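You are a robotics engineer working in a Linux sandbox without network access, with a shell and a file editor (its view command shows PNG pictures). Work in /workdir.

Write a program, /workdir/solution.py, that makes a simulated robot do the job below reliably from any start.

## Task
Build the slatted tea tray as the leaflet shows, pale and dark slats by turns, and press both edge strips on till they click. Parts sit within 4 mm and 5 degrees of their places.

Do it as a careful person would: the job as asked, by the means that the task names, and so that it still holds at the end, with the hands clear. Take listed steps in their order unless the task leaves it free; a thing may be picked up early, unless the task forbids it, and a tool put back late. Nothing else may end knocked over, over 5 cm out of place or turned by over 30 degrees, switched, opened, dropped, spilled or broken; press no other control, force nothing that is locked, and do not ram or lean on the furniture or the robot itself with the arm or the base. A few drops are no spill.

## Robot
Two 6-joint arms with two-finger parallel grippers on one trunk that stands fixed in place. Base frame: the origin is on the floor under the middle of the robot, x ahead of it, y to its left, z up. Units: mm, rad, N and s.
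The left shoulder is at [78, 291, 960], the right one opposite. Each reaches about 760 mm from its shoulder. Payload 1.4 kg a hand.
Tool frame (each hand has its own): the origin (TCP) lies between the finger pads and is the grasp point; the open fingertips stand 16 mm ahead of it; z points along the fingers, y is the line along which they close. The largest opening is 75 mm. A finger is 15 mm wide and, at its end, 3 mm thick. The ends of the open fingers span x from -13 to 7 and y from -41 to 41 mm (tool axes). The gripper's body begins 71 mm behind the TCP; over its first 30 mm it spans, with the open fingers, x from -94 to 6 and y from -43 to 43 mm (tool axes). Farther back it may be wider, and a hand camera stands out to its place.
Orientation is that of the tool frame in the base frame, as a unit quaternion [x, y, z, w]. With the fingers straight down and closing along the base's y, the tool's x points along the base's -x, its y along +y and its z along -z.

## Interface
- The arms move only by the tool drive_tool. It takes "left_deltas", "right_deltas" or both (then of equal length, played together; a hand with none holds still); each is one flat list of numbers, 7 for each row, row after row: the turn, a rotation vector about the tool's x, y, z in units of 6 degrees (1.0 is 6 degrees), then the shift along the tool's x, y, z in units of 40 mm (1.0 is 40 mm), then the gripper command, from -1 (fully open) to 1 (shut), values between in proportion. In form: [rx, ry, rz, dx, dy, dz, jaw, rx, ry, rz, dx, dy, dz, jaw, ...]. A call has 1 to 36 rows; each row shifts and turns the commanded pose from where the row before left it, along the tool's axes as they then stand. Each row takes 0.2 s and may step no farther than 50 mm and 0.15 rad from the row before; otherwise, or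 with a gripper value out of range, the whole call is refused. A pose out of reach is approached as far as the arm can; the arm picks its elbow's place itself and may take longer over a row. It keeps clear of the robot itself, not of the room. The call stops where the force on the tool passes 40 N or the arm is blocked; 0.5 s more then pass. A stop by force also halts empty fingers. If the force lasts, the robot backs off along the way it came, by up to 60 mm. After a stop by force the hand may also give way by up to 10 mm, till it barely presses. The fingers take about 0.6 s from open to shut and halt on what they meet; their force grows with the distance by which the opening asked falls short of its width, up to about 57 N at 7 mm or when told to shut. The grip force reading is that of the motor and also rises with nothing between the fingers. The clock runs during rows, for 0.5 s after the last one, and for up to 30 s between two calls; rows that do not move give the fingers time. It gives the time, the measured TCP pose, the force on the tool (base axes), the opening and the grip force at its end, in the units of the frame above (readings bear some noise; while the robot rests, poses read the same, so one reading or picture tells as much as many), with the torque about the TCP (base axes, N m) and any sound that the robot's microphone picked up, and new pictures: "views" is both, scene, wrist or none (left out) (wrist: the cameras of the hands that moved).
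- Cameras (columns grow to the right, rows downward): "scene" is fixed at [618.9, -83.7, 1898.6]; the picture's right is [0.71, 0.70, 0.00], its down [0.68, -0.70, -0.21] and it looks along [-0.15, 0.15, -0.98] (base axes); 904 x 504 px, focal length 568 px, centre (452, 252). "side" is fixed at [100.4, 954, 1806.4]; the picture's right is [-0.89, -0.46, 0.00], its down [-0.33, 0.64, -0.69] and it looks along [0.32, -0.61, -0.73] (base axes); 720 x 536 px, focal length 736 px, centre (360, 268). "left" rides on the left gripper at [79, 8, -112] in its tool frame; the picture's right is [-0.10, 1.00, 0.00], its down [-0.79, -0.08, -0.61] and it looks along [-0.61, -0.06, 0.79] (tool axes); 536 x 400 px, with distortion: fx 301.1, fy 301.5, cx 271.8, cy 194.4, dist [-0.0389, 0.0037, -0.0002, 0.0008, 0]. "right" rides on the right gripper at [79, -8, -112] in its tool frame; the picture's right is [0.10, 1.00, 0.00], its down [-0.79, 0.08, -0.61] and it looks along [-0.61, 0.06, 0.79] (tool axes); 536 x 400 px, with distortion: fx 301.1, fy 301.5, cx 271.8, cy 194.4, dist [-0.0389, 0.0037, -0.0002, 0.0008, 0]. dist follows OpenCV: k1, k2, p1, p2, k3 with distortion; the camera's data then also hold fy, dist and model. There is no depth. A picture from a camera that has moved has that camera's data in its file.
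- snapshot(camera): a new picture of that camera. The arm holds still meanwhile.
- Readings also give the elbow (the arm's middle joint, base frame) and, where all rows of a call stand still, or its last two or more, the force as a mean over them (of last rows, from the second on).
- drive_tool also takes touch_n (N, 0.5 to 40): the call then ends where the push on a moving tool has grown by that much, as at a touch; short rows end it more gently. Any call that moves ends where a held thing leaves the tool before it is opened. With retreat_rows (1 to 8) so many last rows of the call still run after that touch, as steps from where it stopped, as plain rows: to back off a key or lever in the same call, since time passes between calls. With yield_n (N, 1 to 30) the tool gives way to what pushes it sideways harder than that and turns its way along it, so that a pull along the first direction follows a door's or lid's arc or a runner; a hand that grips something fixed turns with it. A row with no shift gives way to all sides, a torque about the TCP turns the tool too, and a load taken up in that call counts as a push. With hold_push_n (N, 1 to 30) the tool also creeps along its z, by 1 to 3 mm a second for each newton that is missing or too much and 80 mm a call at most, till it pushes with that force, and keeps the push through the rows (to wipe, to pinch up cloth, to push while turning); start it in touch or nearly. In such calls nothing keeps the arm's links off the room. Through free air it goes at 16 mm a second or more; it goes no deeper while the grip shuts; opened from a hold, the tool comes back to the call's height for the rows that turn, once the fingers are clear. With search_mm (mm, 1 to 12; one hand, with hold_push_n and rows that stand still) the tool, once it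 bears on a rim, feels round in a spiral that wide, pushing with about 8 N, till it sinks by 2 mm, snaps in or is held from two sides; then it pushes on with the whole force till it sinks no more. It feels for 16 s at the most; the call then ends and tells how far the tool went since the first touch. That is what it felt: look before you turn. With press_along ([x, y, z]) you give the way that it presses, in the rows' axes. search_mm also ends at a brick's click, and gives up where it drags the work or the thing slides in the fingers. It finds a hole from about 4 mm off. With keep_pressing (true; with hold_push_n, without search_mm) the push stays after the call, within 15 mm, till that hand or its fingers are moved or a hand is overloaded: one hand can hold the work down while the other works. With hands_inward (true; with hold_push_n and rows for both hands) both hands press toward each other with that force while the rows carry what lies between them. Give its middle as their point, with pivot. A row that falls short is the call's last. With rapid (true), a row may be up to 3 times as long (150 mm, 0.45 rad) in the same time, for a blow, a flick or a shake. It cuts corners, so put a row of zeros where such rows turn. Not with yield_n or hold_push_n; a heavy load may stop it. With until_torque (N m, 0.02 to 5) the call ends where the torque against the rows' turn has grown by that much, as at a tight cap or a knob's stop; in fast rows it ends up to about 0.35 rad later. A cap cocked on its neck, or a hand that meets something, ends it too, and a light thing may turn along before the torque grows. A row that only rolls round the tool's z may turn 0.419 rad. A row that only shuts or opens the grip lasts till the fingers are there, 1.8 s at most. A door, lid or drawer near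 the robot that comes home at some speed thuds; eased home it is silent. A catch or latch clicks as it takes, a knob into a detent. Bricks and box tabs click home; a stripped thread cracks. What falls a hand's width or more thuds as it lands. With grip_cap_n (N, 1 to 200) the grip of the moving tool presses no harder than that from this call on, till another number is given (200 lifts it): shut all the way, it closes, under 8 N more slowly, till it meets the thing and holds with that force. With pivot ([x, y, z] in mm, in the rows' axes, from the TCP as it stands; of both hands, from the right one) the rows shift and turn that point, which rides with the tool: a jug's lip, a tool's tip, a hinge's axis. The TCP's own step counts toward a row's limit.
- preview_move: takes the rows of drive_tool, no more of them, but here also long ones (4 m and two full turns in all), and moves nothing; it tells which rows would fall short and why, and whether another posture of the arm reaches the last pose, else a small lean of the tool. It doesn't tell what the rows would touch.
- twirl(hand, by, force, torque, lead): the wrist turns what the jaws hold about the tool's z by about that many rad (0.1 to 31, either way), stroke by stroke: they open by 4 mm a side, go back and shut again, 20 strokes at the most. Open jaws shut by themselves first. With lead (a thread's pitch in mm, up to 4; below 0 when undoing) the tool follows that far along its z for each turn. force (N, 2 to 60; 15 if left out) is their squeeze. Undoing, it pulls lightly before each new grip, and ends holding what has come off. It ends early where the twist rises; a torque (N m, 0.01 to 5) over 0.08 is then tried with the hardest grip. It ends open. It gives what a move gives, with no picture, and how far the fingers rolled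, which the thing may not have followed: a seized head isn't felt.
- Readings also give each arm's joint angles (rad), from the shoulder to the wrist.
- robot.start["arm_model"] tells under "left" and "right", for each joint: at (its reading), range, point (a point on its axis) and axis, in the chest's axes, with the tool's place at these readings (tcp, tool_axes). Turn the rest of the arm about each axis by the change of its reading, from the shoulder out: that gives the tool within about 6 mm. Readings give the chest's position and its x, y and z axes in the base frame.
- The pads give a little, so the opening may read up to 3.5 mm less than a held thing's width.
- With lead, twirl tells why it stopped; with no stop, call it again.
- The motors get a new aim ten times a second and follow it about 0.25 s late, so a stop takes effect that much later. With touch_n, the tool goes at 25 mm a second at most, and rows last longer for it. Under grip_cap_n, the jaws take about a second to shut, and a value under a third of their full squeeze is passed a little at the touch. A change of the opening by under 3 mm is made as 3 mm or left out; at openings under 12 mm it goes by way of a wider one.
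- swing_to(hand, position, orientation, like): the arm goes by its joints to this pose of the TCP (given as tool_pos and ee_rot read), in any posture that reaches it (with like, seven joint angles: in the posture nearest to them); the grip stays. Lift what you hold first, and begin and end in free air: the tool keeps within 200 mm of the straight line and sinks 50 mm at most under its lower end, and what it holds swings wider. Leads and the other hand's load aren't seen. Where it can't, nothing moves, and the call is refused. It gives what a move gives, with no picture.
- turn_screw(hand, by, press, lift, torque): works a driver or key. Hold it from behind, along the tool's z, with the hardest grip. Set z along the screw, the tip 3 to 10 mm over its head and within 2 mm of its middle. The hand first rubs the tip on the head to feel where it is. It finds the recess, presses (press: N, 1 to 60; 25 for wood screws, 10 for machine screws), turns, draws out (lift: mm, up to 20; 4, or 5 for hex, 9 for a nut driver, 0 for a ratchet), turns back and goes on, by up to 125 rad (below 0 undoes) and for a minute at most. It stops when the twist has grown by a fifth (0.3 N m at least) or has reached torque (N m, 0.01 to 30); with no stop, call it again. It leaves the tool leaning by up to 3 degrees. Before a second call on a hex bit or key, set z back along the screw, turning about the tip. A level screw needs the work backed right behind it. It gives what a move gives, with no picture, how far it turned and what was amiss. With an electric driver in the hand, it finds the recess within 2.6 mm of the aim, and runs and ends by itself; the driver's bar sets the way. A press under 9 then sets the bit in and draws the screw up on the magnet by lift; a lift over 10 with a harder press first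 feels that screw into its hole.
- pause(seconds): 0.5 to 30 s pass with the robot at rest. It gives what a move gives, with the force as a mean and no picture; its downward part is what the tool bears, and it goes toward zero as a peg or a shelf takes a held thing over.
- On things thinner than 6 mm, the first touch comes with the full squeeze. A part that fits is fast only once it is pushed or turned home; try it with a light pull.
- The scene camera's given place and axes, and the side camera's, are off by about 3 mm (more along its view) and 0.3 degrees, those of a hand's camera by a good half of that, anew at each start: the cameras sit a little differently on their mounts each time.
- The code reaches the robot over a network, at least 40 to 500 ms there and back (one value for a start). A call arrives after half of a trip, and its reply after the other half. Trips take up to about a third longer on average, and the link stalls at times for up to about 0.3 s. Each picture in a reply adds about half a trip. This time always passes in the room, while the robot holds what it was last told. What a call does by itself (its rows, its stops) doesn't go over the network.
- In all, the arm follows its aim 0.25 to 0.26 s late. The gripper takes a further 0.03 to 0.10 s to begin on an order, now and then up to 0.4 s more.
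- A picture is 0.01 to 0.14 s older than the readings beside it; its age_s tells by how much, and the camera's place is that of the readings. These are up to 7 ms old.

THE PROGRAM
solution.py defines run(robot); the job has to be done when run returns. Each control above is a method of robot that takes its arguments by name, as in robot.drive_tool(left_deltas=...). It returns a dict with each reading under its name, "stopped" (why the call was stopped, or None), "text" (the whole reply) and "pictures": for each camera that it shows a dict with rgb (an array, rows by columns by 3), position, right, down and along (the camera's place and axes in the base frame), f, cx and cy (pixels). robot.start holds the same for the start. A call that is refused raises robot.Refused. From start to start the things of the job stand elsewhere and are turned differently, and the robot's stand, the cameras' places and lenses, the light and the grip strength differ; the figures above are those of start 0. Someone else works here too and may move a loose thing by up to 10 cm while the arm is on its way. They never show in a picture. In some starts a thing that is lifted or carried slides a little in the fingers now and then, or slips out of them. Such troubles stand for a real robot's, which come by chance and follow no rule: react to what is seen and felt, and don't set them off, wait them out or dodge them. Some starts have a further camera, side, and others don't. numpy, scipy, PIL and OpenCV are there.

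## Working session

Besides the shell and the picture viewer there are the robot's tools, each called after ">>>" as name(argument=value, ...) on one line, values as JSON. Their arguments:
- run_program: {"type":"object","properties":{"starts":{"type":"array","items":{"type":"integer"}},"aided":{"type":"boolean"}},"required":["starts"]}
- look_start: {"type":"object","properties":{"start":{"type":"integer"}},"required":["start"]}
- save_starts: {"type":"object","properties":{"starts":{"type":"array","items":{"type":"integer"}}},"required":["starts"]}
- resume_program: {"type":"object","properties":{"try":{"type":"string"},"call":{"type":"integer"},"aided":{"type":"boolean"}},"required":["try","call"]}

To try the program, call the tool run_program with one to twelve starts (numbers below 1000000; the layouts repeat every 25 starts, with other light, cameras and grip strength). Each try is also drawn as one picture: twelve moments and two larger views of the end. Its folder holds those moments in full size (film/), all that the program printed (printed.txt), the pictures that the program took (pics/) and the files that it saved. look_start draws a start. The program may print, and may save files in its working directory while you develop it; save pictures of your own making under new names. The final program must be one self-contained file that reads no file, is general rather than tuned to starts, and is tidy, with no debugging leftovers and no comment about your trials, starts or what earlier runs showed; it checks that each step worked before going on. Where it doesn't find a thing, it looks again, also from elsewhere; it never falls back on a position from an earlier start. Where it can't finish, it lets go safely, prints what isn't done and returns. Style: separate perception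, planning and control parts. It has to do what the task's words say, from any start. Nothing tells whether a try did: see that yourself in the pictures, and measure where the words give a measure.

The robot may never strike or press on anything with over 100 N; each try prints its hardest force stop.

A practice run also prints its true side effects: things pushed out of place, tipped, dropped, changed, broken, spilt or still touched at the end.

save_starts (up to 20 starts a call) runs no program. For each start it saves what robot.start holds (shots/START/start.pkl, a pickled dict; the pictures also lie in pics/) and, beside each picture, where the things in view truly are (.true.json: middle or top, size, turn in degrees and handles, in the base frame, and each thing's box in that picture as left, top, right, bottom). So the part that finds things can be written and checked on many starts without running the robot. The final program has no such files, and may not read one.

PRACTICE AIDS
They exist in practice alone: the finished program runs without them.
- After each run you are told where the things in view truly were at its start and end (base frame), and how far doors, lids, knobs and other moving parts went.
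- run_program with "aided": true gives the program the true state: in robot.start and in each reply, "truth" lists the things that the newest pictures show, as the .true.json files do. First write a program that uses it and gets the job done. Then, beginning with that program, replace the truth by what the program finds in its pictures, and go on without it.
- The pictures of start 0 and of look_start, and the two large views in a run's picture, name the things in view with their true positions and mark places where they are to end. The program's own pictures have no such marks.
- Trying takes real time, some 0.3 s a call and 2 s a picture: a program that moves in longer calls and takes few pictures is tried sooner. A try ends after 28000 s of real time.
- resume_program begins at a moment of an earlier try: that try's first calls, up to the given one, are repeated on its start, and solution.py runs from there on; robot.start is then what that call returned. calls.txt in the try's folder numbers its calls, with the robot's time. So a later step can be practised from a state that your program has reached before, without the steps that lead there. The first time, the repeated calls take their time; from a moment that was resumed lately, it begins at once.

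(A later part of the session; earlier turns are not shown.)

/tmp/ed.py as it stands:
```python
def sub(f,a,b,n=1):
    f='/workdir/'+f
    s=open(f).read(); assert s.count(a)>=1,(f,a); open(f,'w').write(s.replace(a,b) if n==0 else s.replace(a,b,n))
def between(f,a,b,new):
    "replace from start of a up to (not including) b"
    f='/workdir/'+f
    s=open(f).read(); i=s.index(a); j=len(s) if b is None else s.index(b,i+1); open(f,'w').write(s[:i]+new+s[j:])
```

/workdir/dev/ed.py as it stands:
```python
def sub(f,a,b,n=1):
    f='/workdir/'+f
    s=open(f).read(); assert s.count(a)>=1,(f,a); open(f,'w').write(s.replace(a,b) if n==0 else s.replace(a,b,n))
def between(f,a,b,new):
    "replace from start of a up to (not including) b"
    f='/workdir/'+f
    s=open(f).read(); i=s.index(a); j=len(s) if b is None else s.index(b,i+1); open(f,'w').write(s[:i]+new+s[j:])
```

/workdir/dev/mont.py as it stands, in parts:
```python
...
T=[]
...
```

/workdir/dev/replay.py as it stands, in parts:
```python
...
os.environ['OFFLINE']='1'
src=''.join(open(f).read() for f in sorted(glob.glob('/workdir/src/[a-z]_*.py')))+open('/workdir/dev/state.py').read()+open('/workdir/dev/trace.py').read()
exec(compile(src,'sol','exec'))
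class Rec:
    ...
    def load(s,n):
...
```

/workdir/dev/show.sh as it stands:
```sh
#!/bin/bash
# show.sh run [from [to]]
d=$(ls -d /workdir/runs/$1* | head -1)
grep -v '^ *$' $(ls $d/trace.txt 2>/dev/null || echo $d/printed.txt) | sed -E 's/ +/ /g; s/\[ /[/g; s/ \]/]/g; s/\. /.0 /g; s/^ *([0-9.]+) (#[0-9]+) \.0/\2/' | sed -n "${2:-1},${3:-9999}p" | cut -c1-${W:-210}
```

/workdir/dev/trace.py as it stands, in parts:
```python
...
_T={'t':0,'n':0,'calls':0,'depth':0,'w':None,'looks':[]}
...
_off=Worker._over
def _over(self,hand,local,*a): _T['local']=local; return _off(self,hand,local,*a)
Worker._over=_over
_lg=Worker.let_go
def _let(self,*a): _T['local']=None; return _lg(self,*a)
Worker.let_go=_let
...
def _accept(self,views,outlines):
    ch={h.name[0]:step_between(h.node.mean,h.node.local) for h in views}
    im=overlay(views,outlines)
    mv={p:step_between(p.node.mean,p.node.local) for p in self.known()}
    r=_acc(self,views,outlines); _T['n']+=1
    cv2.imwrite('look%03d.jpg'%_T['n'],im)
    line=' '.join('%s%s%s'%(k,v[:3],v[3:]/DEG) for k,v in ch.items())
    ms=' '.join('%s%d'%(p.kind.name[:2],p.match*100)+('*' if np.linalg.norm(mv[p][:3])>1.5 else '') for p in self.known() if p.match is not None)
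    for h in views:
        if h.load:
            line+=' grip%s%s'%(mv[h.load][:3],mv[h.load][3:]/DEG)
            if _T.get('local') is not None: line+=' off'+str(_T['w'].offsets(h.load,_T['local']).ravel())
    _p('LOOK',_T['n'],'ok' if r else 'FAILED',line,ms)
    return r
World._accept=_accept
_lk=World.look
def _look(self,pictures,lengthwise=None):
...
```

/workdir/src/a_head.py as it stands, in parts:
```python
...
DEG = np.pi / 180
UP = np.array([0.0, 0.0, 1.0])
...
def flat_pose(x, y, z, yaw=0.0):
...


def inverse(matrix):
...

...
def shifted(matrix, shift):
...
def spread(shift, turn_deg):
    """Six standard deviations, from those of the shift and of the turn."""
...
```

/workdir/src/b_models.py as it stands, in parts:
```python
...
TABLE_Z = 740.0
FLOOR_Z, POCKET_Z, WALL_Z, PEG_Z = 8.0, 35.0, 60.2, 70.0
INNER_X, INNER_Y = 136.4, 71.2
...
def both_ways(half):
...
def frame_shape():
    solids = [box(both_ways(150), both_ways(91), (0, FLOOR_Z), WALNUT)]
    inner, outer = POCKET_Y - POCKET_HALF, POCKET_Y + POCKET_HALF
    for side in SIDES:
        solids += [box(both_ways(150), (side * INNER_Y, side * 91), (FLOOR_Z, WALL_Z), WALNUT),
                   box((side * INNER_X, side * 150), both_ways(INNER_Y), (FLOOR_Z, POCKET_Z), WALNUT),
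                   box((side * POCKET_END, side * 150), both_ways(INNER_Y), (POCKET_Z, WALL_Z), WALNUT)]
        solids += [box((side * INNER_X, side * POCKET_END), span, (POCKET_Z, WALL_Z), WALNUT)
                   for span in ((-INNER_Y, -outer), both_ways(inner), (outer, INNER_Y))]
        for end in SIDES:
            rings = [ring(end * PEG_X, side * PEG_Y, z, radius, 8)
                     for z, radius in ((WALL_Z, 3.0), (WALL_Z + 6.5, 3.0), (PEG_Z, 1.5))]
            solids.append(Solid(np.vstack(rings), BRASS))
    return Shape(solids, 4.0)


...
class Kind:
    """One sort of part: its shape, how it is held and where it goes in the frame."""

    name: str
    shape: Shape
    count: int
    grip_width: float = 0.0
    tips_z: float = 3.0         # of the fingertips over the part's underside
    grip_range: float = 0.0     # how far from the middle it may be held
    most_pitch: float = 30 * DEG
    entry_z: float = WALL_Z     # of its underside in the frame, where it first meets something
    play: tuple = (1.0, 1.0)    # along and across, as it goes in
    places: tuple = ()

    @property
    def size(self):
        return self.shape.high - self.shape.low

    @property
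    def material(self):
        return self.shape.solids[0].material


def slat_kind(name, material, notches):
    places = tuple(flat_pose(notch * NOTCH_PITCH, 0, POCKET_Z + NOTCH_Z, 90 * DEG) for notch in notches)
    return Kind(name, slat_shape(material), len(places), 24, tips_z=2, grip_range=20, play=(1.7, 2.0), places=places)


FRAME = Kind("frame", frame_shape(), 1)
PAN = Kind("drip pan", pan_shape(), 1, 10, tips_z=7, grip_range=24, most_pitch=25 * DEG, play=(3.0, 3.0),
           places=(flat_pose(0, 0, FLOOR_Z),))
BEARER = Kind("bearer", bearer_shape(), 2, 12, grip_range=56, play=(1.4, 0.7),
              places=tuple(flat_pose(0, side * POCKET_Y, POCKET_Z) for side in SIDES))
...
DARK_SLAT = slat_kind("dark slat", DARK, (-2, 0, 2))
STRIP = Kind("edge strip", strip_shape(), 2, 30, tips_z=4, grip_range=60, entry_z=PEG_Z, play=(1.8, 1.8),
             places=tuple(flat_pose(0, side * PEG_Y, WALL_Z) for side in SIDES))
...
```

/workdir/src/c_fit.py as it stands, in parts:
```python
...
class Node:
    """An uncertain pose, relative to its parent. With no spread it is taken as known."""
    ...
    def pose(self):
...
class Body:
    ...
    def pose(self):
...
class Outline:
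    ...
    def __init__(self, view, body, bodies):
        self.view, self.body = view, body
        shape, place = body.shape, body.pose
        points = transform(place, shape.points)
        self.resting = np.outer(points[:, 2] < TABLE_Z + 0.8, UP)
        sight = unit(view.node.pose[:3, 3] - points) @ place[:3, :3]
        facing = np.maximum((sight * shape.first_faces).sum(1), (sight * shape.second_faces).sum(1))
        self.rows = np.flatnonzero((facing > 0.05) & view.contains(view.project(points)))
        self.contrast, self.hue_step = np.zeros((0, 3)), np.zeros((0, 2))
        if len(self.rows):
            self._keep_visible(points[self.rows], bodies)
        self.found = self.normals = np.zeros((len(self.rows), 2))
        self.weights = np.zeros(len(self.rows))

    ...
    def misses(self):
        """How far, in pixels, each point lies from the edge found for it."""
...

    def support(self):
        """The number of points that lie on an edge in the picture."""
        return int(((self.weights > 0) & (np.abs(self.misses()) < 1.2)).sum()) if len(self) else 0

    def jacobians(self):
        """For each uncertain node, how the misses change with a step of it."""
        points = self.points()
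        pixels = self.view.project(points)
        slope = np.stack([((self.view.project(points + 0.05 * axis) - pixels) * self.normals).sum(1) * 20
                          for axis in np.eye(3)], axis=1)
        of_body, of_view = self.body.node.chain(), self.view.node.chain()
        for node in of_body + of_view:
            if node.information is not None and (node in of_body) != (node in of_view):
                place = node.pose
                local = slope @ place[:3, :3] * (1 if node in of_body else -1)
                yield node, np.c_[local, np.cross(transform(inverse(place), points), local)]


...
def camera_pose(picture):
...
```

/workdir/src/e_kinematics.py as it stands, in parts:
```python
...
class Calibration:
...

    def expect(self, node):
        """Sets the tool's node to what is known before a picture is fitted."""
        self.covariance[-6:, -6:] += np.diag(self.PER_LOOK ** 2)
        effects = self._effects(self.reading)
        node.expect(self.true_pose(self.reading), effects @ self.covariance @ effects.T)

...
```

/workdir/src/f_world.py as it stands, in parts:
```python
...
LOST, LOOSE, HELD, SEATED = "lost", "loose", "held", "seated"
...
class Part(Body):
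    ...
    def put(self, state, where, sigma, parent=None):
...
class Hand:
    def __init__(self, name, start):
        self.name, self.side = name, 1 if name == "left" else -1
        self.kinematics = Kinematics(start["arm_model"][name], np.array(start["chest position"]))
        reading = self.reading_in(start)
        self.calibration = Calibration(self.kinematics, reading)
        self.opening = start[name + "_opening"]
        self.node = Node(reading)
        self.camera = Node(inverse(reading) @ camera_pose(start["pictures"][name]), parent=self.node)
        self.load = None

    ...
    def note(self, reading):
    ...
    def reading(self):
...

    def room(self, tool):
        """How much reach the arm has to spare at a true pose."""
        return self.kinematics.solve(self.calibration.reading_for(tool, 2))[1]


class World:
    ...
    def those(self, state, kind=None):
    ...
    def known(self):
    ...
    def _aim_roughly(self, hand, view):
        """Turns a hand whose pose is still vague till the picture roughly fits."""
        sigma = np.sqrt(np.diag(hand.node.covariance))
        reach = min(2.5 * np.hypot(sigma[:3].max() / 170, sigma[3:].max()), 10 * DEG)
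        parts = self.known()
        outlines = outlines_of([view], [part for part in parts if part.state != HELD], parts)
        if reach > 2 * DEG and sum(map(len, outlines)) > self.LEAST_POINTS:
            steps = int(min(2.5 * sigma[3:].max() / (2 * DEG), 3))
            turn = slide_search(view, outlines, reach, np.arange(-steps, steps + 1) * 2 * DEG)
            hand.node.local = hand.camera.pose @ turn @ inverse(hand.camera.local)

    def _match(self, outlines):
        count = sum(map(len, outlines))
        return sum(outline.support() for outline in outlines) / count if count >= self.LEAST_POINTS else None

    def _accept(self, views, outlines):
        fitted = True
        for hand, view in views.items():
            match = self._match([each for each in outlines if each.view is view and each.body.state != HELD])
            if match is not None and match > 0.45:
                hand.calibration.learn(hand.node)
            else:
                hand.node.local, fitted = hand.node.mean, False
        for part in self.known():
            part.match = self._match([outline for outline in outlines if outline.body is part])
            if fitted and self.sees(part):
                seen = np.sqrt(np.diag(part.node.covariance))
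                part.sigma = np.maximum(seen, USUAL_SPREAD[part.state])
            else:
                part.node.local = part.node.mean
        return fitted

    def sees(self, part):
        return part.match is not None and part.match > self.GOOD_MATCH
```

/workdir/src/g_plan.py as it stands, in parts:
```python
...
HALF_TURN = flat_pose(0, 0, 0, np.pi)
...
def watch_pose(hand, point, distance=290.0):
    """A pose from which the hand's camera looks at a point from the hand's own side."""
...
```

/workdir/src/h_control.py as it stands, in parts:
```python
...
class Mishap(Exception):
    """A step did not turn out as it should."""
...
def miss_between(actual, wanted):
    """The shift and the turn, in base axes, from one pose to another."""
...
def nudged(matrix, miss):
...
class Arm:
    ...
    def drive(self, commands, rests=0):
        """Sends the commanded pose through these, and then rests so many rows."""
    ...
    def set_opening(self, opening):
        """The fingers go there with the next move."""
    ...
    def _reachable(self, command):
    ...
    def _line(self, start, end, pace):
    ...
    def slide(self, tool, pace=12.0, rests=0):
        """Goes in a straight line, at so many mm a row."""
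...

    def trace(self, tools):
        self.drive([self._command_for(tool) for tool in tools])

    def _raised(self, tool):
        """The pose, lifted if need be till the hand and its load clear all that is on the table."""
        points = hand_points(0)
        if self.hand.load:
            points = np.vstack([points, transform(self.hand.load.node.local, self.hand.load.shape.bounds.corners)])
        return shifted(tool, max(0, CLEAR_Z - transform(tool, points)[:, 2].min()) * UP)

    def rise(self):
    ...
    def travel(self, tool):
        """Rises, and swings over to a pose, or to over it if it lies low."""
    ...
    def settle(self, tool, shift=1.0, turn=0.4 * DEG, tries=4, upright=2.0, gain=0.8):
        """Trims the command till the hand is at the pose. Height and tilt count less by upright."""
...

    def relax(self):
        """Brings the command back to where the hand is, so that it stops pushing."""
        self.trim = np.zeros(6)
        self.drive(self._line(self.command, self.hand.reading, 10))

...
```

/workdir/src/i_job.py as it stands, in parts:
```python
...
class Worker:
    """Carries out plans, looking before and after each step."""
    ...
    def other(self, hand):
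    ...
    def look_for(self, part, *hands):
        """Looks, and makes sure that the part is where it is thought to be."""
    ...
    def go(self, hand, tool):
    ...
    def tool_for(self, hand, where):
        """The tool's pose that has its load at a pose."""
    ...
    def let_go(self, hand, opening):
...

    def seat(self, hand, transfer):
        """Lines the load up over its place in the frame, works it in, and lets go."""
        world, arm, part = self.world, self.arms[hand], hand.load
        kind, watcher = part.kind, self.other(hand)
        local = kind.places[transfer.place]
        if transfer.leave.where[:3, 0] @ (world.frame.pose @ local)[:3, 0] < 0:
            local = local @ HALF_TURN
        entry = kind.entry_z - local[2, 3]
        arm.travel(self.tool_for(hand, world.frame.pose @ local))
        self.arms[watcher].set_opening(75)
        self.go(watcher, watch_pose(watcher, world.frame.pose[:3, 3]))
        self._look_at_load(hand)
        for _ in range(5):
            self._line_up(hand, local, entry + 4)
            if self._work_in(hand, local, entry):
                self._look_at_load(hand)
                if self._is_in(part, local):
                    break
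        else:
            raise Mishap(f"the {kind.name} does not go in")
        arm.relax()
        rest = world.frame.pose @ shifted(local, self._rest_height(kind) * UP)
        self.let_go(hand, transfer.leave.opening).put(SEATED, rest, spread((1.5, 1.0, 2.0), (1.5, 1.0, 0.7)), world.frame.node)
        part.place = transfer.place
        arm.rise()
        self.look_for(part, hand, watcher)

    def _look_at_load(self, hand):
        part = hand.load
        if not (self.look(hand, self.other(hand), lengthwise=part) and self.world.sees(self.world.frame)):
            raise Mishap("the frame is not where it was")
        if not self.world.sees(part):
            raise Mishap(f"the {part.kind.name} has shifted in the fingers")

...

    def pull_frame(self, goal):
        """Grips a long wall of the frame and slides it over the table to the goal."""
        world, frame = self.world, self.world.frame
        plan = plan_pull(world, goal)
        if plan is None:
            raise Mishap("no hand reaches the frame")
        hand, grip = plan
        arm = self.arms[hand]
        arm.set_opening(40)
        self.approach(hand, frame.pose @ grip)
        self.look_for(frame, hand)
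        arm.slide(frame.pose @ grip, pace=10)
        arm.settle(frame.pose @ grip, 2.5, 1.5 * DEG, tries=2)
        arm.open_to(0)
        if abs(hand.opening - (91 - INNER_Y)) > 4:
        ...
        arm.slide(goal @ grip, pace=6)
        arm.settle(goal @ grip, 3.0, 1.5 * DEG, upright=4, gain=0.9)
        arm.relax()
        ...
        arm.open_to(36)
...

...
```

```bash
cd /workdir && python3 - <<'E'
import sys; sys.path.insert(0,'/workdir/dev')
from ed import *
sub('src/b_models.py','FLOOR_Z, POCKET_Z, WALL_Z, PEG_Z = 8.0,','FEET_Z, FLOOR_Z, POCKET_Z, WALL_Z, PEG_Z = 2.7, 8.0,')
sub('src/b_models.py','both_ways(91), (0, FLOOR_Z)','both_ways(91), (FEET_Z, FLOOR_Z)')
sub('src/c_fit.py','points[:, 2] < TABLE_Z + 0.8, UP','points[:, 2] < TABLE_Z + FEET_Z + 0.5, UP')
between('src/c_fit.py','    def support(self)','    def jacobians','''    def support(self):
        """How many points lie on an edge in the picture, and of how many. Faint edges count less."""
        worth = np.where(np.linalg.norm(self.hue_step, axis=1) > 0.1, 1.0, 0.3)
        return np.array([worth @ ((self.weights > 0) & (np.abs(self.misses()) < 1.2)), worth.sum()])

''')
between('src/f_world.py','    def _match(','    def _accept','''    def _match(self, outlines):
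        found, count = sum((outline.support() for outline in outlines), np.zeros(2))
        return found / count if count >= self.LEAST_POINTS else None

''')
sub('src/f_world.py','''        self.camera = Node(inverse(reading) @ camera_pose(start["pictures"][name]), parent=self.node)
''','''        self.mount = inverse(reading) @ camera_pose(start["pictures"][name])
        self.camera = Node(self.mount, parent=self.node)
''')
sub('src/f_world.py','''    def room(self, tool):''','''    def centre_on_load(self):
        """A held part lies midway between the pads, which tells how far aside the camera truly sits."""
        aside = 0.6 * self.load.node.local[1, 3] - 0.6 * self.load.node.local[1, :3] @ self.load.grip_point
        for node in (self.camera, self.load.node):
            node.local = pose((0, -aside, 0)) @ node.local
        self.calibration.move_tool(aside)
        self.note(self.reading)

    def room(self, tool):''')
sub('src/f_world.py','''        aside = 0.6 * self.load.node.local[1, 3] - 0.6 * self.load.node.local[1, :3] @ self.load.grip_point
''','''        aside = 0.6 * inverse(self.load.node.local)[1, 3] * -self.load.node.local[1, 1]
''')
sub('src/f_world.py','''                part.node.local = part.node.mean
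        return fitted
''','''                part.node.local = part.node.mean
        for hand in views:
            if fitted and hand.load and self.sees(hand.load):
                hand.centre_on_load()
        return fitted
''')
sub('src/e_kinematics.py','''    def expect(self, node):''','''    def move_tool(self, aside):
        self.faults[-11] += aside

    def expect(self, node):''')
sub('src/h_control.py','inverse(hand.camera.local)','inverse(hand.mount)')
sub('src/i_job.py','arm.settle(goal @ grip, 3.0, 1.5 * DEG, upright=4, gain=0.9)','arm.settle(goal @ grip, 6.0, 2 * DEG, tries=2, upright=4, gain=0.9)')
E
dev/b; python3 dev/replay.py 011 | cut -c10-200
```

```text
1983 lines
  LOOK 1 ok l[-8.6  5.7  1.3][-1.5 -0.2  5.8] fr95 dr79* ed100 ed99 be93* be97* pa98 pa100 pa84 da100
  LOOK 2 ok l[-5.  -3.6  2.4][-0.1 -0.6  0.2] fr80 ed99 ed98 be95 pa99 pa100 pa94 pa100
  LOOK 3 ok l[ 1.3  1.9 -0.1][ 0.1 -0.4  0.1] fr59 dr100* be96 be96
  LOOK 4 ok r[-3.3 -5.3  1.5][ 1.3  1.5 -1.2] fr93* dr100 ed95 ed100 be99 be98 pa99 pa100 pa99 da99* da98 da99
  LOOK 5 ok r[-1.7  1.3  0.5][-0.6 -0.2 -0.2] fr97 ed100 ed100 be86 be98 pa98 pa100 pa95 pa100 da97 da97
  LOOK 6 ok r[-0.2  1.8 -0.9][-0.3 -0.2 -0.2] fr98 da99 da99 da99
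  LOOK 7 ok l[ 2.  -0.1  1.1][ 0.3 -0.1  0. ] fr93 ed91 ed100 pa100 pa100 da100 da100 da100
  LOOK 8 ok l[0.6 0.3 0.2][ 0.1 -0.   0.1] fr96 ed80 ed99 pa100 da98
  LOOK 9 ok l[-0.1 -1.  -0.6][0.  0.  0.1] grip[ 0.1 -2.4 -0.2][ 0.5  0.2 -0. ] fr93 ed99 ed100* pa100 pa100 pa100 da100 da100
  LOOK 10 ok l[-0.2 -0.6 -0.4][ 0.1 -0.   0.2] fr92 ed100 ed98* pa100 pa100 pa99 da100 da99
  LOOK 11 ok l[-0.7  0.1  1.6][-0.  -0.1 -0. ] fr94 ed96 ed97 pa99 pa100 pa100 da99
  LOOK 12 ok l[-0.3  0.5 -0.1][ 0.  -0.1  0.1] fr99 ed94 ed97
  LOOK 13 ok l[ 0.1  0.2 -0.1][-0.   0.1 -0.1] grip[ 0.1 -2.4 -0.1][ 0.4 -0.  -0.1] fr88 ed97* pa100 pa100 pa100 da100 da99
  LOOK 14 ok l[-0.1 -0.4  0.1][ 0.  -0.1  0.2] fr93 ed98* pa100 pa100 pa98 da99 da100
  LOOK 15 ok l[-1.2 -0.7  0.7][-0.1  0.  -0. ] fr97 ed96 pa95 pa100 da99 da99
  LOOK 16 ok l[-0.4  0.8  1.5][-0.1  0.  -0.1] fr94 ed53 pa100 pa96 da99 da100 da99
  LOOK 17 ok l[ 1.3 -0.4 -0.2][ 0.4 -0.3 -0. ] dr100 be97 be95
  LOOK 18 ok l[-0.3  0.2 -0.1][ 0.1 -0.  -0.1] dr100 be96 be90
  LOOK 19 ok l[ 0.1 -0.   1.1][-0.2  0.  -0.1] r[ 0.8  0.4 -0.5][ 0.4 -0.1  0. ] grip[-0.6 -2.7 -0.5][ 0.  -0.   0.1] fr89 dr88* ed93 pa93 pa98 pa100 pa100 da99 da98 da99
  LOOK 20 ok l[-1.2 -0.9 -0.3][-0.1  0.1  0. ] r[-0.  -0.2 -0.2][-0.1 -0.1  0. ] grip[ 1.6 -1.   1.6][-0.3 -0.  -0.1] fr87 dr89* ed95 pa92 pa99 pa100 pa100 da99 da98 da100
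```

>>> run_program(starts=[8])

```text
start 8: the program ran to its end; ended at 381 s after 165 calls; force stops 0; side effects: tt pan is still touched; picture: runs/012_start8/film.png
truly, at the start (base frame, mm): tea tray frame middle [564.0, 32.0, 775.0], turned -102.0 degrees; drip pan middle [549.0, 410.0, 751.0], turned -2.0 degrees; notched bearer middle [465.0, 301.0, 750.0], turned -6.0 degrees; notched bearer middle [484.0, 233.0, 750.0], turned -2.0 degrees; pale slat middle [337.0, -197.0, 746.0], turned -91.0 degrees; dark slat middle [563.0, -244.0, 746.0], turned -89.0 degrees; pale slat middle [404.0, -196.0, 746.0], turned -95.0 degrees; dark slat middle [611.0, -239.0, 746.0], turned -88.0 degrees; pale slat middle [455.0, -242.0, 746.0], turned -92.0 degrees; dark slat middle [712.0, -255.0, 746.0], turned 13.0 degrees; pale slat middle [502.0, -221.0, 746.0], turned -91.0 degrees; edge strip middle [360.0, 44.0, 746.0], turned -90.0 degrees; edge strip middle [411.0, 45.0, 746.0], turned -90.0 degrees
truly, at the end (base frame, mm): tea tray frame middle [452.0, 31.0, 775.0], turned -90.0 degrees; drip pan middle [454.0, 34.0, 797.0], turned -90.0 degrees; notched bearer middle [465.0, 301.0, 750.0], turned -6.0 degrees; notched bearer middle [484.0, 233.0, 750.0], turned -2.0 degrees; pale slat middle [337.0, -197.0, 746.0], turned -91.0 degrees; dark slat middle [563.0, -244.0, 746.0], turned -89.0 degrees; pale slat middle [404.0, -196.0, 746.0], turned -95.0 degrees; dark slat middle [611.0, -239.0, 746.0], turned -88.0 degrees; pale slat middle [455.0, -242.0, 746.0], turned -92.0 degrees; dark slat middle [712.0, -255.0, 746.0], turned 13.0 degrees; pale slat middle [502.0, -221.0, 746.0], turned -91.0 degrees; edge strip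 middle [312.0, 31.0, 746.0], turned -90.0 degrees; edge strip middle [314.0, 33.0, 758.0], turned -90.0 degrees; leaflet middle [820.0, 125.0, 873.0], turned -86.0 degrees
EXC Mishap('the drip pan does not go in')
END cpu 18 wall 353 0 seated
```

```bash
cd /workdir && dev/show.sh 012 | sed -n '/carry_out drip/,$p' | sed -E 's/ (ed|pa|da|be)[0-9]+\*?//g' | head -64 | tail -58; python3 dev/mont.py /tmp/m.jpg 1 0.9 runs/012_start8/look02{1,3}.jpg
```

```text
#80 l [552.6 408.6 765.5] e [1.1 -1.0 5.1] [0.1 -0.4 -0.4] F [0.1 0.0 0.3] o27.9 
#81 l [552.5 408.4 763.4] e [1.7 -1.5 4.2] [0.2 -0.4 -0.5] F [-0.4 -0.1 1.3] o27.9 
#82 l [552.2 408.8 762.6] e [1.4 -0.9 3.4] [0.3 -0.4 -0.3] F [0.4 0.7 1.] o11.3 
#83 l [454.5 36.5 841.2] e [-1.7 3.0 -7.4] [0.7 0.8 0.5] F [-2.2 1.4 -1.9] o11.3 
#84 r [301.5 -217.0 930.1] e [-0.3 -0.7 0.] [-0.3 0.4 -0.5] F [1.7 -1.4 0.5] o75.0 
 206.0 #87 LOOK 19 ok l[-0.4 0.1 1.4][-0.2 0.1 -0.] r[0.5 0.5 0.6][0.4 0.0 0.1] grip[-1.3 -1.1 -6.1][0.2 -0.3 0.2] fr87 dr82*
#88 l [455.1 32.1 834.] e [-0.7 0.7 1.1] [0.1 0.1 0.4] F [0.3 0.9 -0.5] o11.3 [-0.6 -1.7 57.6 -0.6 0.1 57.2]
 209.5 #91 LOOK 20 ok l[-0.4 0.0 -0.6][-0.0 0.0 -0.1] r[-0.0 0.1 -0.][-0.0 -0.0 -0.] grip[0.2 -0.1 0.][-0.0 -0.1 -0.] off[1.1 -1.9 58.4 1.1 -0.0 57.9] fr87 dr87
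 209.5 #91 _work_in left (0.0 0.0 8.0|180.0) 52.2
#92 l [454.0 32.3 827.3] e [-0.7 1.4 0.2] [0.2 0.2 0.4] F [1.1 -0.1 0.3] o11.3 [-0.5 -2.0 51.1 -0.5 -1.0 50.1]
#93 l [454.6 32.5 819.2] e [-0.6 1.0 -0.6] [0.2 0.2 0.1] F [0.6 0.2 -0.6] o11.3 [-0.7 -1.2 43.0 -0.7 -0.8 42.]
#94 l [454.6 33.1 811.9] e [-0.8 1.2 0.3] [0.2 0.2 0.1] F [0.3 0.0 -0.7] o11.3 [-1.3 -1.1 35.8 -1.3 -0.8 34.8]
#95 l [455.4 32.4 781.8] e [-0.2 0.2 -0.6] [0.2 0.2 -0.] F [-0.5 1.2 0.8] o11.3 [-0.6 -0.2 5.7 -0.6 -0.1 4.7]
#96 l [455.8 31.8 780.2] e [0.2 -0.2 6.6] [0.1 0.1 -0.1] F [2.2 -1.7 3.1] o11.3 [0.1 0.6 3.7 0.1 0.1 3.4]
 219.8 #96 _wiggle left (0.0 0.0 8.0|180.0) -0.4 3.5
#97 l [456.0 32.8 780.] e [0.8 1.2 3.9] [0.1 -0.3 -0.4] F [-4.2 2.9 0.1] o11.3 [-1.0 1.6 3.6 -1.0 -0.4 3.2]
#98 l [455.9 32.6 780.] e [0.5 0.9 6.2] [-0.1 -0.3 -0.4] F [-1.7 1.6 2.3] o11.3 [-0.7 1.6 3.1 -0.7 -0.5 3.5]
 227.7 #98 _wiggle left (0.0 0.0 8.0|180.0) -1.7 5.0
#99 l [456.3 32.4 779.8] e [0.8 0.6 4.7] [-0.1 -0.5 -0.1] F [-3.8 2.8 -0.4] o11.3 [-0.5 1.4 2.8 -0.5 0.8 3.5]
#100 l [456.3 32.4 779.8] e [0.8 0.6 6.] [-0.2 -0.5 -0.1] F [-2.8 1.5 1.] o11.3 [-0.5 1.4 2.8 -0.5 0.8 3.5]
 235.5 #100 _wiggle left (0.0 0.0 8.0|180.0) -2.9 6.5
#101 l [455.8 32.3 779.5] e [0.4 0.4 5.7] [-0.2 -0.2 -0.4] F [-4.6 3.9 0.4] o11.3 [-0.3 1.3 2.5 -0.3 -0.5 3.2]
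#102 l [453.4 34.7 823.] e [-1.9 2.7 -9.6] [0.7 0.9 -0.1] F [-1.4 1.1 -1.6] o11.3 [-3.2 -2.2 48.0 -3.2 -2.8 44.8]
#103 l [455.4 32.7 831.3] e [-1.8 2.6 -9.4] [0.7 0.9 -0.1] F [-2.6 2.2 -4.1] o11.3 [-0.9 -0.1 54.9 -0.9 -0.1 54.3]
 246.1 #106 LOOK 21 ok l[-1.5 -1.0 0.8][0.0 0.0 0.1] r[-0.0 -0.3 -0.2][-0.1 -0.1 -0.] grip[1.5 -0.9 2.][-0.3 -0.2 -0.1] off[2.3 -1.5 56.7 2.3 -2.0 56.2] fr88 dr84*
#107 l [455.0 30.2 832.4] e [-1.3 0.8 -7.6] [0.6 1.0 -0.2] F [4.8 -2.7 -1.2] o11.3 [3.2 -0.1 57.3 3.2 -1.1 58.2]
#108 l [454.0 32.7 831.8] e [-2.8 0.8 -7.1] [0.4 1.0 -0.1] F [7.2 -6.0 -1.1] o11.3 [0.8 -1.7 56.5 0.8 -1.6 57.8]
#109 l [454.4 33.6 831.6] e [-4.1 0.7 -6.6] [0.6 1.0 -0.1] F [-1.3 1.0 -1.1] o11.3 [-0.4 -1.3 57.1 -0.4 -1.1 56.6]
 251.1 #113 LOOK 22 ok l[-0.6 -0.6 0.3][-0.0 0.0 0.1] r[-0.1 -0.1 -0.1][-0.0 -0.0 0.] grip[1.3 -0.4 0.7][0.0 -0.2 -0.2] off[1.6 -1.1 57.9 1.6 -1.6 57.7] fr87 dr91*
 251.1 #113 _work_in left (0.0 0.0 8.0|180.0) 52.2
#114 l [455.8 31.9 829.5] e [-1.6 -0.6 -1.8] [-0.0 0.4 -0.2] F [0.5 -0.7 0.2] o11.3 [2.8 1.2 54.4 2.8 0.1 56.7]
 254.9 #114 _wiggle left (0.0 0.0 8.0|180.0) 51.5 3.5
#115 l [456.4 33.9 830.5] e [-1.7 -0.0 -2.4] [0.3 0.3 -0.4] F [-9.5 7.3 -1.6] o11.3 [0.7 1.9 55.9 0.7 0.8 57.1]
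#116 l [457.6 35.7 829.9] e [-0.7 1.6 -0.6] [0.1 0.4 -0.1] F [-2.3 1.8 -1.3] o11.3 [-1.1 2.3 55.2 -1.1 2.7 56.7]
 262.8 #116 _wiggle left (0.0 0.0 8.0|180.0) 50.9 5.0
#117 l [456.1 36.8 830.8] e [-2.3 2.4 -1.5] [0.2 0.4 -0.4] F [-3.5 1.8 -0.7] o11.3 [-2.2 1.4 56.1 -2.2 0.5 57.6]
#118 l [456.5 36.8 830.4] e [-1.8 2.6 -0.6] [0.2 0.2 -0.3] F [-2.8 1.2 -1.3] o11.3 [-2.2 1.8 55.7 -2.2 1.1 57.2]
 270.7 #118 _wiggle left (0.0 0.0 8.0|180.0) 50.4 6.5
#119 l [457.3 36.2 829.2] e [-1.5 1.1 -2.6] [0.5 0.6 -0.3] F [-9.2 6.4 -2.1] o11.3 [-1.7 2.0 55.1 -1.7 2.2 55.2]
#120 l [457.1 36.4 833.7] e [-1.0 2.4 -3.8] [0.5 0.7 -0.] F [-3.3 2.1 -2.8] o11.3 [-1.9 1.7 59.8 -1.9 2.1 59.6]
#121 l [457.5 36.0 833.1] e [0.2 2.7 -1.6] [0.5 0.4 -0.1] F [-0.8 0.9 -0.7] o11.3 [-1.5 2.0 59.0 -1.5 2.6 59.1]
#122 l [457.0 35.2 831.9] e [1.2 2.9 -0.7] [0.1 0.2 0.] F [-0.1 0.2 0.] o11.3 [-0.5 1.5 57.1 -0.5 2.1 58.6]
#123 l [455.2 34.2 829.9] e [0.5 2.3 -1.3] [0.0 0.3 0.1] F [0.1 1.6 -0.5] o11.3 [0.3 -0.5 55.5 0.3 0.1 56.3]
 281.5 #126 LOOK 23 ok l[0.7 0.7 -0.3][-0.1 0.0 -0.1] r[0.5 -0.4 -0.5][-0.1 -0.1 -0.] grip[-0.1 -0.4 0.6][0.0 0.4 0.2] off[1.0 -1.4 57.8 1.0 0.2 55.9] fr88 dr88
 281.5 #126 _work_in left (0.0 0.0 8.0|180.0) 52.2
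#127 l [454.1 33.7 823.] e [-0.2 2.3 -1.3] [0.6 0.3 0.2] F [-10.3 7.5 -1.] o11.3 [0.8 -1.5 50.5 0.8 -1.0 48.8]
#128 l [454.6 33.4 818.4] e [0.5 2.1 1.6] [0.6 0.3 0.1] F [0.0 0.8 -0.5] o11.3 [1.2 -0.7 45.9 1.2 -0.9 44.1]
#129 l [454.7 33.3 812.3] e [0.3 1.6 0.] [0.5 0.2 0.1] F [2.4 -1.5 -0.9] o11.3 [1.3 -0.8 39.6 1.3 -0.6 38.2]
#130 l [455.1 33.2 807.] e [0.8 1.7 1.] [0.4 -0.1 0.1] F [-7.8 5.3 -0.1] o11.3 [1.4 -0.1 34.0 1.4 -0.2 33.3]
#131 l [455.1 32.9 780.5] e [0.4 0.6 2.1] [0.0 -0.1 0.] F [1.2 -2.0 1.1] o11.3 [1.9 -0.3 6.8 1.9 0.0 7.6]
#132 l [455.2 32.9 780.] e [0.2 0.3 8.6] [0.0 -0.1 -0.1] F [2.7 -2.5 2.] o11.3 [1.9 0.0 6.2 1.9 -0.1 7.1]
 292.5 #132 _wiggle left (0.0 0.0 8.0|180.0) 2.7 3.5
#133 l [454.7 32.7 780.1] e [0.3 1.0 3.1] [-0.3 -0.3 -0.2] F [-4.6 1.4 1.1] o11.3 [2.2 0.1 5.6 2.2 -1.0 7.9]
#134 l [454.8 32.4 779.6] e [0.2 0.3 8.1] [-0.3 -0.2 -0.1] F [-3.3 2.8 2.1] o11.3 [2.6 -0.2 4.9 2.5 -0.7 7.5]
 300.7 #134 _wiggle left (0.0 0.0 8.0|180.0) 1.2 5.0
#135 l [454.9 32.4 779.7] e [0.2 0.2 4.] [-0.3 -0.2 -0.3] F [-4.4 2.4 0.8] o11.3 [2.6 0.2 5.0 2.6 -0.9 7.6]
#136 l [454.9 32.4 779.5] e [0.2 0.2 8.] [-0.3 -0.2 -0.3] F [-3.4 2.1 1.4] o11.3 [2.6 0.2 4.8 2.6 -0.8 7.4]
 308.6 #136 _wiggle left (0.0 0.0 8.0|180.0) 0.1 6.5
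```

View /tmp/m.jpg

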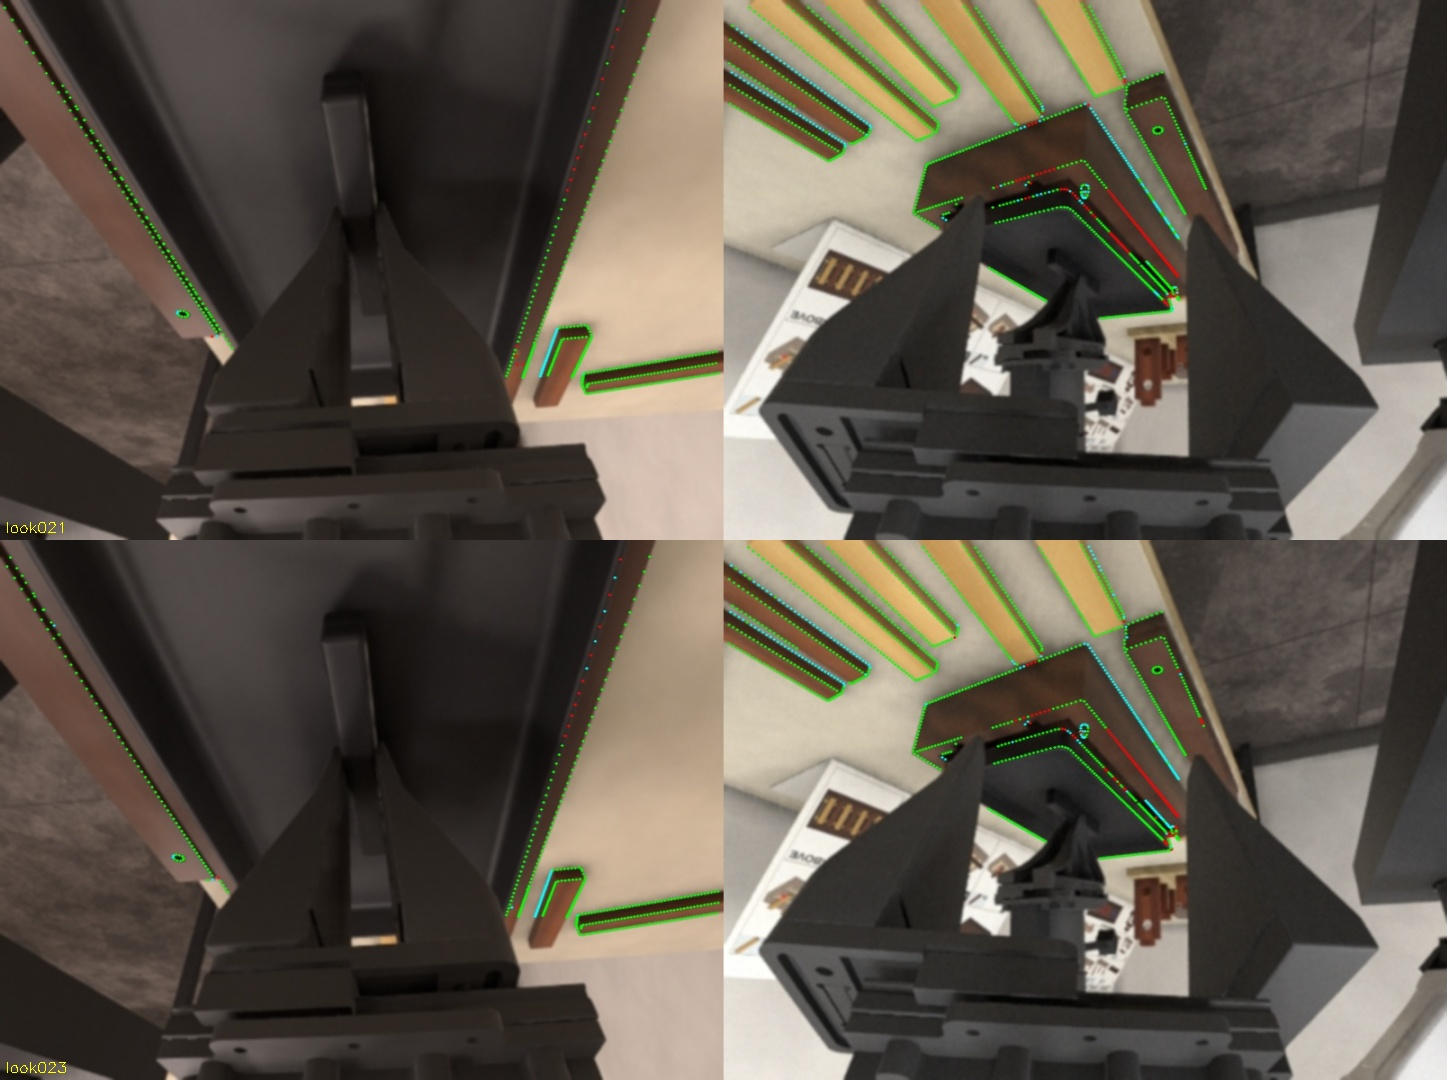

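```bash
cd /workdir && dev/show.sh 012 | grep -B3 MISHAP | head -3; python3 - <<'E'
import sys; sys.path.insert(0,'/workdir/dev')
from ed import *
sub('src/h_control.py','''    def relax(self):''','''    @property
    def lag(self):
        """How far the hand stands over its command."""
        return self.hand.reading[2, 3] - self.command[2, 3]

    def steer(self, tool, drop, gain=0.7):
        """Trims toward a pose in all but height, while the command goes down by the drop."""
        miss = gain * miss_between(self.hand.pose, tool)
        miss[2] = -drop
        self.drive(self._line(self.command, self._reachable(nudged(self.command, miss)), 5))
        self.trim = miss_between(self.hand.reading, self.command)

    def sway(self, centre, steps):
        """Moves the command through these steps of a pose that rides with the hand, and back."""
        local, start = inverse(self.hand.pose) @ centre, self.command
        self.drive([self._reachable(start @ local @ step @ inverse(local)) for step in steps] + [start])

    def relax(self):''')
between('src/h_control.py','    def trace(','    def _raised','')
between('src/i_job.py','    def seat(self','    def _look_at_load','''    def seat(self, hand, transfer):
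        """Lines the load up over its place in the frame, works it in, and lets go."""
        world, arm, part = self.world, self.arms[hand], hand.load
        kind, watcher = part.kind, self.other(hand)
        local = kind.places[transfer.place]
        if transfer.leave.where[:3, 0] @ (world.frame.pose @ local)[:3, 0] < 0:
            local = local @ HALF_TURN
        entry = kind.entry_z - local[2, 3]
        arm.travel(self._over(hand, local, 0))
        self.arms[watcher].set_opening(75)
        self.go(watcher, watch_pose(watcher, world.frame.pose[:3, 3]))
        self._look_at_load(hand)
        for _ in range(4):
            self._line_up(hand, local, entry + 4)
            if self._work_in(hand, local, entry):
                self._look_at_load(hand)
                if self._is_in(part, local):
                    break
            arm.relax()
            arm.slide(self._over(hand, local, entry + 24), pace=8)
        else:
            raise Mishap(f"the {kind.name} does not go in")
        arm.relax()
        rest = world.frame.pose @ shifted(local, kind.rest_z * UP)
        self.let_go(hand, transfer.leave.opening).put(SEATED, rest, spread((1.5, 1.0, 2.0), (1.5, 1.0, 0.7)), world.frame.node)
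        part.place = transfer.place
        arm.rise()
        self.look_for(part, hand, watcher)

''')
between('src/i_job.py','    def _over(self','    def pull_frame','''    def _over(self, hand, local, height):
        """The tool's pose that has its load so high over a place."""
        return self.tool_for(hand, shifted(self.world.frame.pose @ local, height * UP))

    def _line_up(self, hand, local, height):
        """Comes down to a height over a place, and steers till both cameras show the load in line."""
        arm, part = self.arms[hand], hand.load
        play = np.array(part.kind.play)

        def in_line(share):
            offsets = self.offsets(part, local)
            return ((np.abs(offsets[:, :2]) < np.maximum(share * play, 0.5)).all() and offsets[:, 2].min() < height + 2.5
                    and np.ptp(offsets[:, 2]) < 2.5)

        for _ in range(4):
            for _ in range(5):
                if not in_line(0.5):
                    arm.steer(self._over(hand, local, height), max(0, 0.8 * (self.offsets(part, local)[:, 2].min() - height)))
            self._look_at_load(hand)
            if in_line(0.9):
                break

    def _is_in(self, part, local):
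        offsets = self.offsets(part, local)
        return (np.abs(offsets[:, :2]) < 3.5).all() and offsets[:, 2].max() < part.kind.rest_z + part.kind.leeway

    def _work_in(self, hand, local, entry):
        """Lowers the load with a light push, and wiggles it where it catches."""
        arm, part = self.arms[hand], hand.load
        kind, free_lag, wiggles = part.kind, arm.lag, 0
        for _ in range(16):
            heights = self.offsets(part, local)[:, 2]
            pushing = arm.lag - free_lag
            if heights.mean() < kind.rest_z - 1.5 or (pushing > 3 and heights.max() < kind.rest_z + kind.leeway):
                return True
            if pushing < 4.5:
                inside = heights.max() < entry - 10
                drop = max(heights.min() - kind.rest_z, 6) if inside else 7 - max(pushing, 0)
                arm.steer(self._over(hand, local, heights.mean()), drop, gain=0.4 if pushing < 2 else 0)
            elif wiggles < 3:
                wiggles += 1
                self._wiggle(hand, 1.5 + 1.5 * wiggles)
            else:
                break
        return False

    def _wiggle(self, hand, size):
        phases = np.linspace(0, 2 * np.pi, 31)[1:]
        turn = 2 * size / hand.load.kind.size[0]
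        self.arms[hand].sway(hand.load.pose, [flat_pose(0.6 * size * np.sin(2 * phase), size * np.sin(3 * phase), 0,
                                                        turn * np.sin(phase)) for phase in phases])

''')
sub('src/b_models.py','''    places: tuple = ()
''','''    rest_z: float = 0.0         # over its place, where it lies when let go
    leeway: float = 3.5         # how much higher it may seem, and still be in
    places: tuple = ()
''')
sub('src/b_models.py','play=(3.0, 3.0),\n','play=(3.0, 3.0),\n           leeway=14,')
sub('src/b_models.py','           leeway=14,           places','           leeway=14, places')
sub('src/b_models.py','play=(1.4, 0.7),','play=(1.4, 0.7), leeway=7,')
sub('src/b_models.py','play=(1.8, 1.8),','play=(1.8, 1.8), rest_z=4.0,')
sub('dev/trace.py',"for p in self.known() if p.match is not None)","for p in self.known() if p.match is not None and (p.match<0.75 or p.state==HELD or p.kind is FRAME or np.linalg.norm(mv[p][:3])>1.5))")
sub('dev/trace.py',"    for h in views:\n        if h.load:","""    for p in self.those(SEATED):
        if p.match is not None and p is _T.get('last'): line+=' seat%s'%_T['w'].offsets(p,p.kind.places[p.place] if (p.node.local[:3,0]@p.kind.places[p.place][:3,0])>0 else p.kind.places[p.place]@HALF_TURN).ravel()
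    for h in views:
        if h.load:""")
sub('dev/trace.py',"def _let(self,*a): _T['local']=None;","def _let(self,*a): _T['local']=None; _T['last']=a[0].load;")
sub('dev/trace.py',"_lk=World.look","_tk=Worker.take\ndef _take(self,*a): _T['last']=None; return _tk(self,*a)\nWorker.take=_take\n_lk=World.look")
E
dev/b
```

```text
#164 l [455.8 34.2 815.7] e [-2.1 0.8 -0.7] [0.2 0.9 0.1] F [1.0 -1.2 -0.3] o11.3 [1.6 0.1 41.9 1.6 0.7 43.1]
 373.7 #164 _wiggle left (0.0 0.0 8.0|180.0) 36.5 6.5
#165 l [455.4 34.8 813.9] e [-2.1 2.0 -3.1] [0.3 1.0 -0.2] F [4.3 -4.3 -1.9] o11.3 [0.9 0.4 40.3 0.9 -0.6 40.8]
2012 lines
```

>>> run_program(starts=[8])

```text
start 8: the program ran to its end; ended at 94 s after 34 calls; force stops 0; side effects: none; picture: runs/013_start8/film.png
truly, at the start (base frame, mm): tea tray frame middle [564.0, 32.0, 775.0], turned -102.0 degrees; drip pan middle [549.0, 410.0, 751.0], turned -2.0 degrees; notched bearer middle [465.0, 301.0, 750.0], turned -6.0 degrees; notched bearer middle [484.0, 233.0, 750.0], turned -2.0 degrees; pale slat middle [337.0, -197.0, 746.0], turned -91.0 degrees; dark slat middle [563.0, -244.0, 746.0], turned -89.0 degrees; pale slat middle [404.0, -196.0, 746.0], turned -95.0 degrees; dark slat middle [611.0, -239.0, 746.0], turned -88.0 degrees; pale slat middle [455.0, -242.0, 746.0], turned -92.0 degrees; dark slat middle [712.0, -255.0, 746.0], turned 13.0 degrees; pale slat middle [502.0, -221.0, 746.0], turned -91.0 degrees; edge strip middle [360.0, 44.0, 746.0], turned -90.0 degrees; edge strip middle [411.0, 45.0, 746.0], turned -90.0 degrees
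truly, at the end (base frame, mm): tea tray frame middle [564.0, 32.0, 775.0], turned -102.0 degrees; drip pan middle [549.0, 410.0, 751.0], turned -2.0 degrees; notched bearer middle [465.0, 301.0, 750.0], turned -6.0 degrees; notched bearer middle [484.0, 233.0, 750.0], turned -2.0 degrees; pale slat middle [337.0, -197.0, 746.0], turned -91.0 degrees; dark slat middle [563.0, -244.0, 746.0], turned -89.0 degrees; pale slat middle [404.0, -196.0, 746.0], turned -95.0 degrees; dark slat middle [611.0, -239.0, 746.0], turned -88.0 degrees; pale slat middle [455.0, -242.0, 746.0], turned -92.0 degrees; dark slat middle [712.0, -255.0, 746.0], turned 13.0 degrees; pale slat middle [502.0, -221.0, 746.0], turned -91.0 degrees; edge strip middle [354.0, 48.0, 746.0], turned -87.0 degrees; edge strip middle [411.0, 45.0, 746.0], turned -90.0 degrees
EXC Mishap('the left arm stopped: stopped in row 7 (left hand): the held thing left the tool; the commanded pose is now the measured one')
END cpu 11 wall 65 0 seated
```

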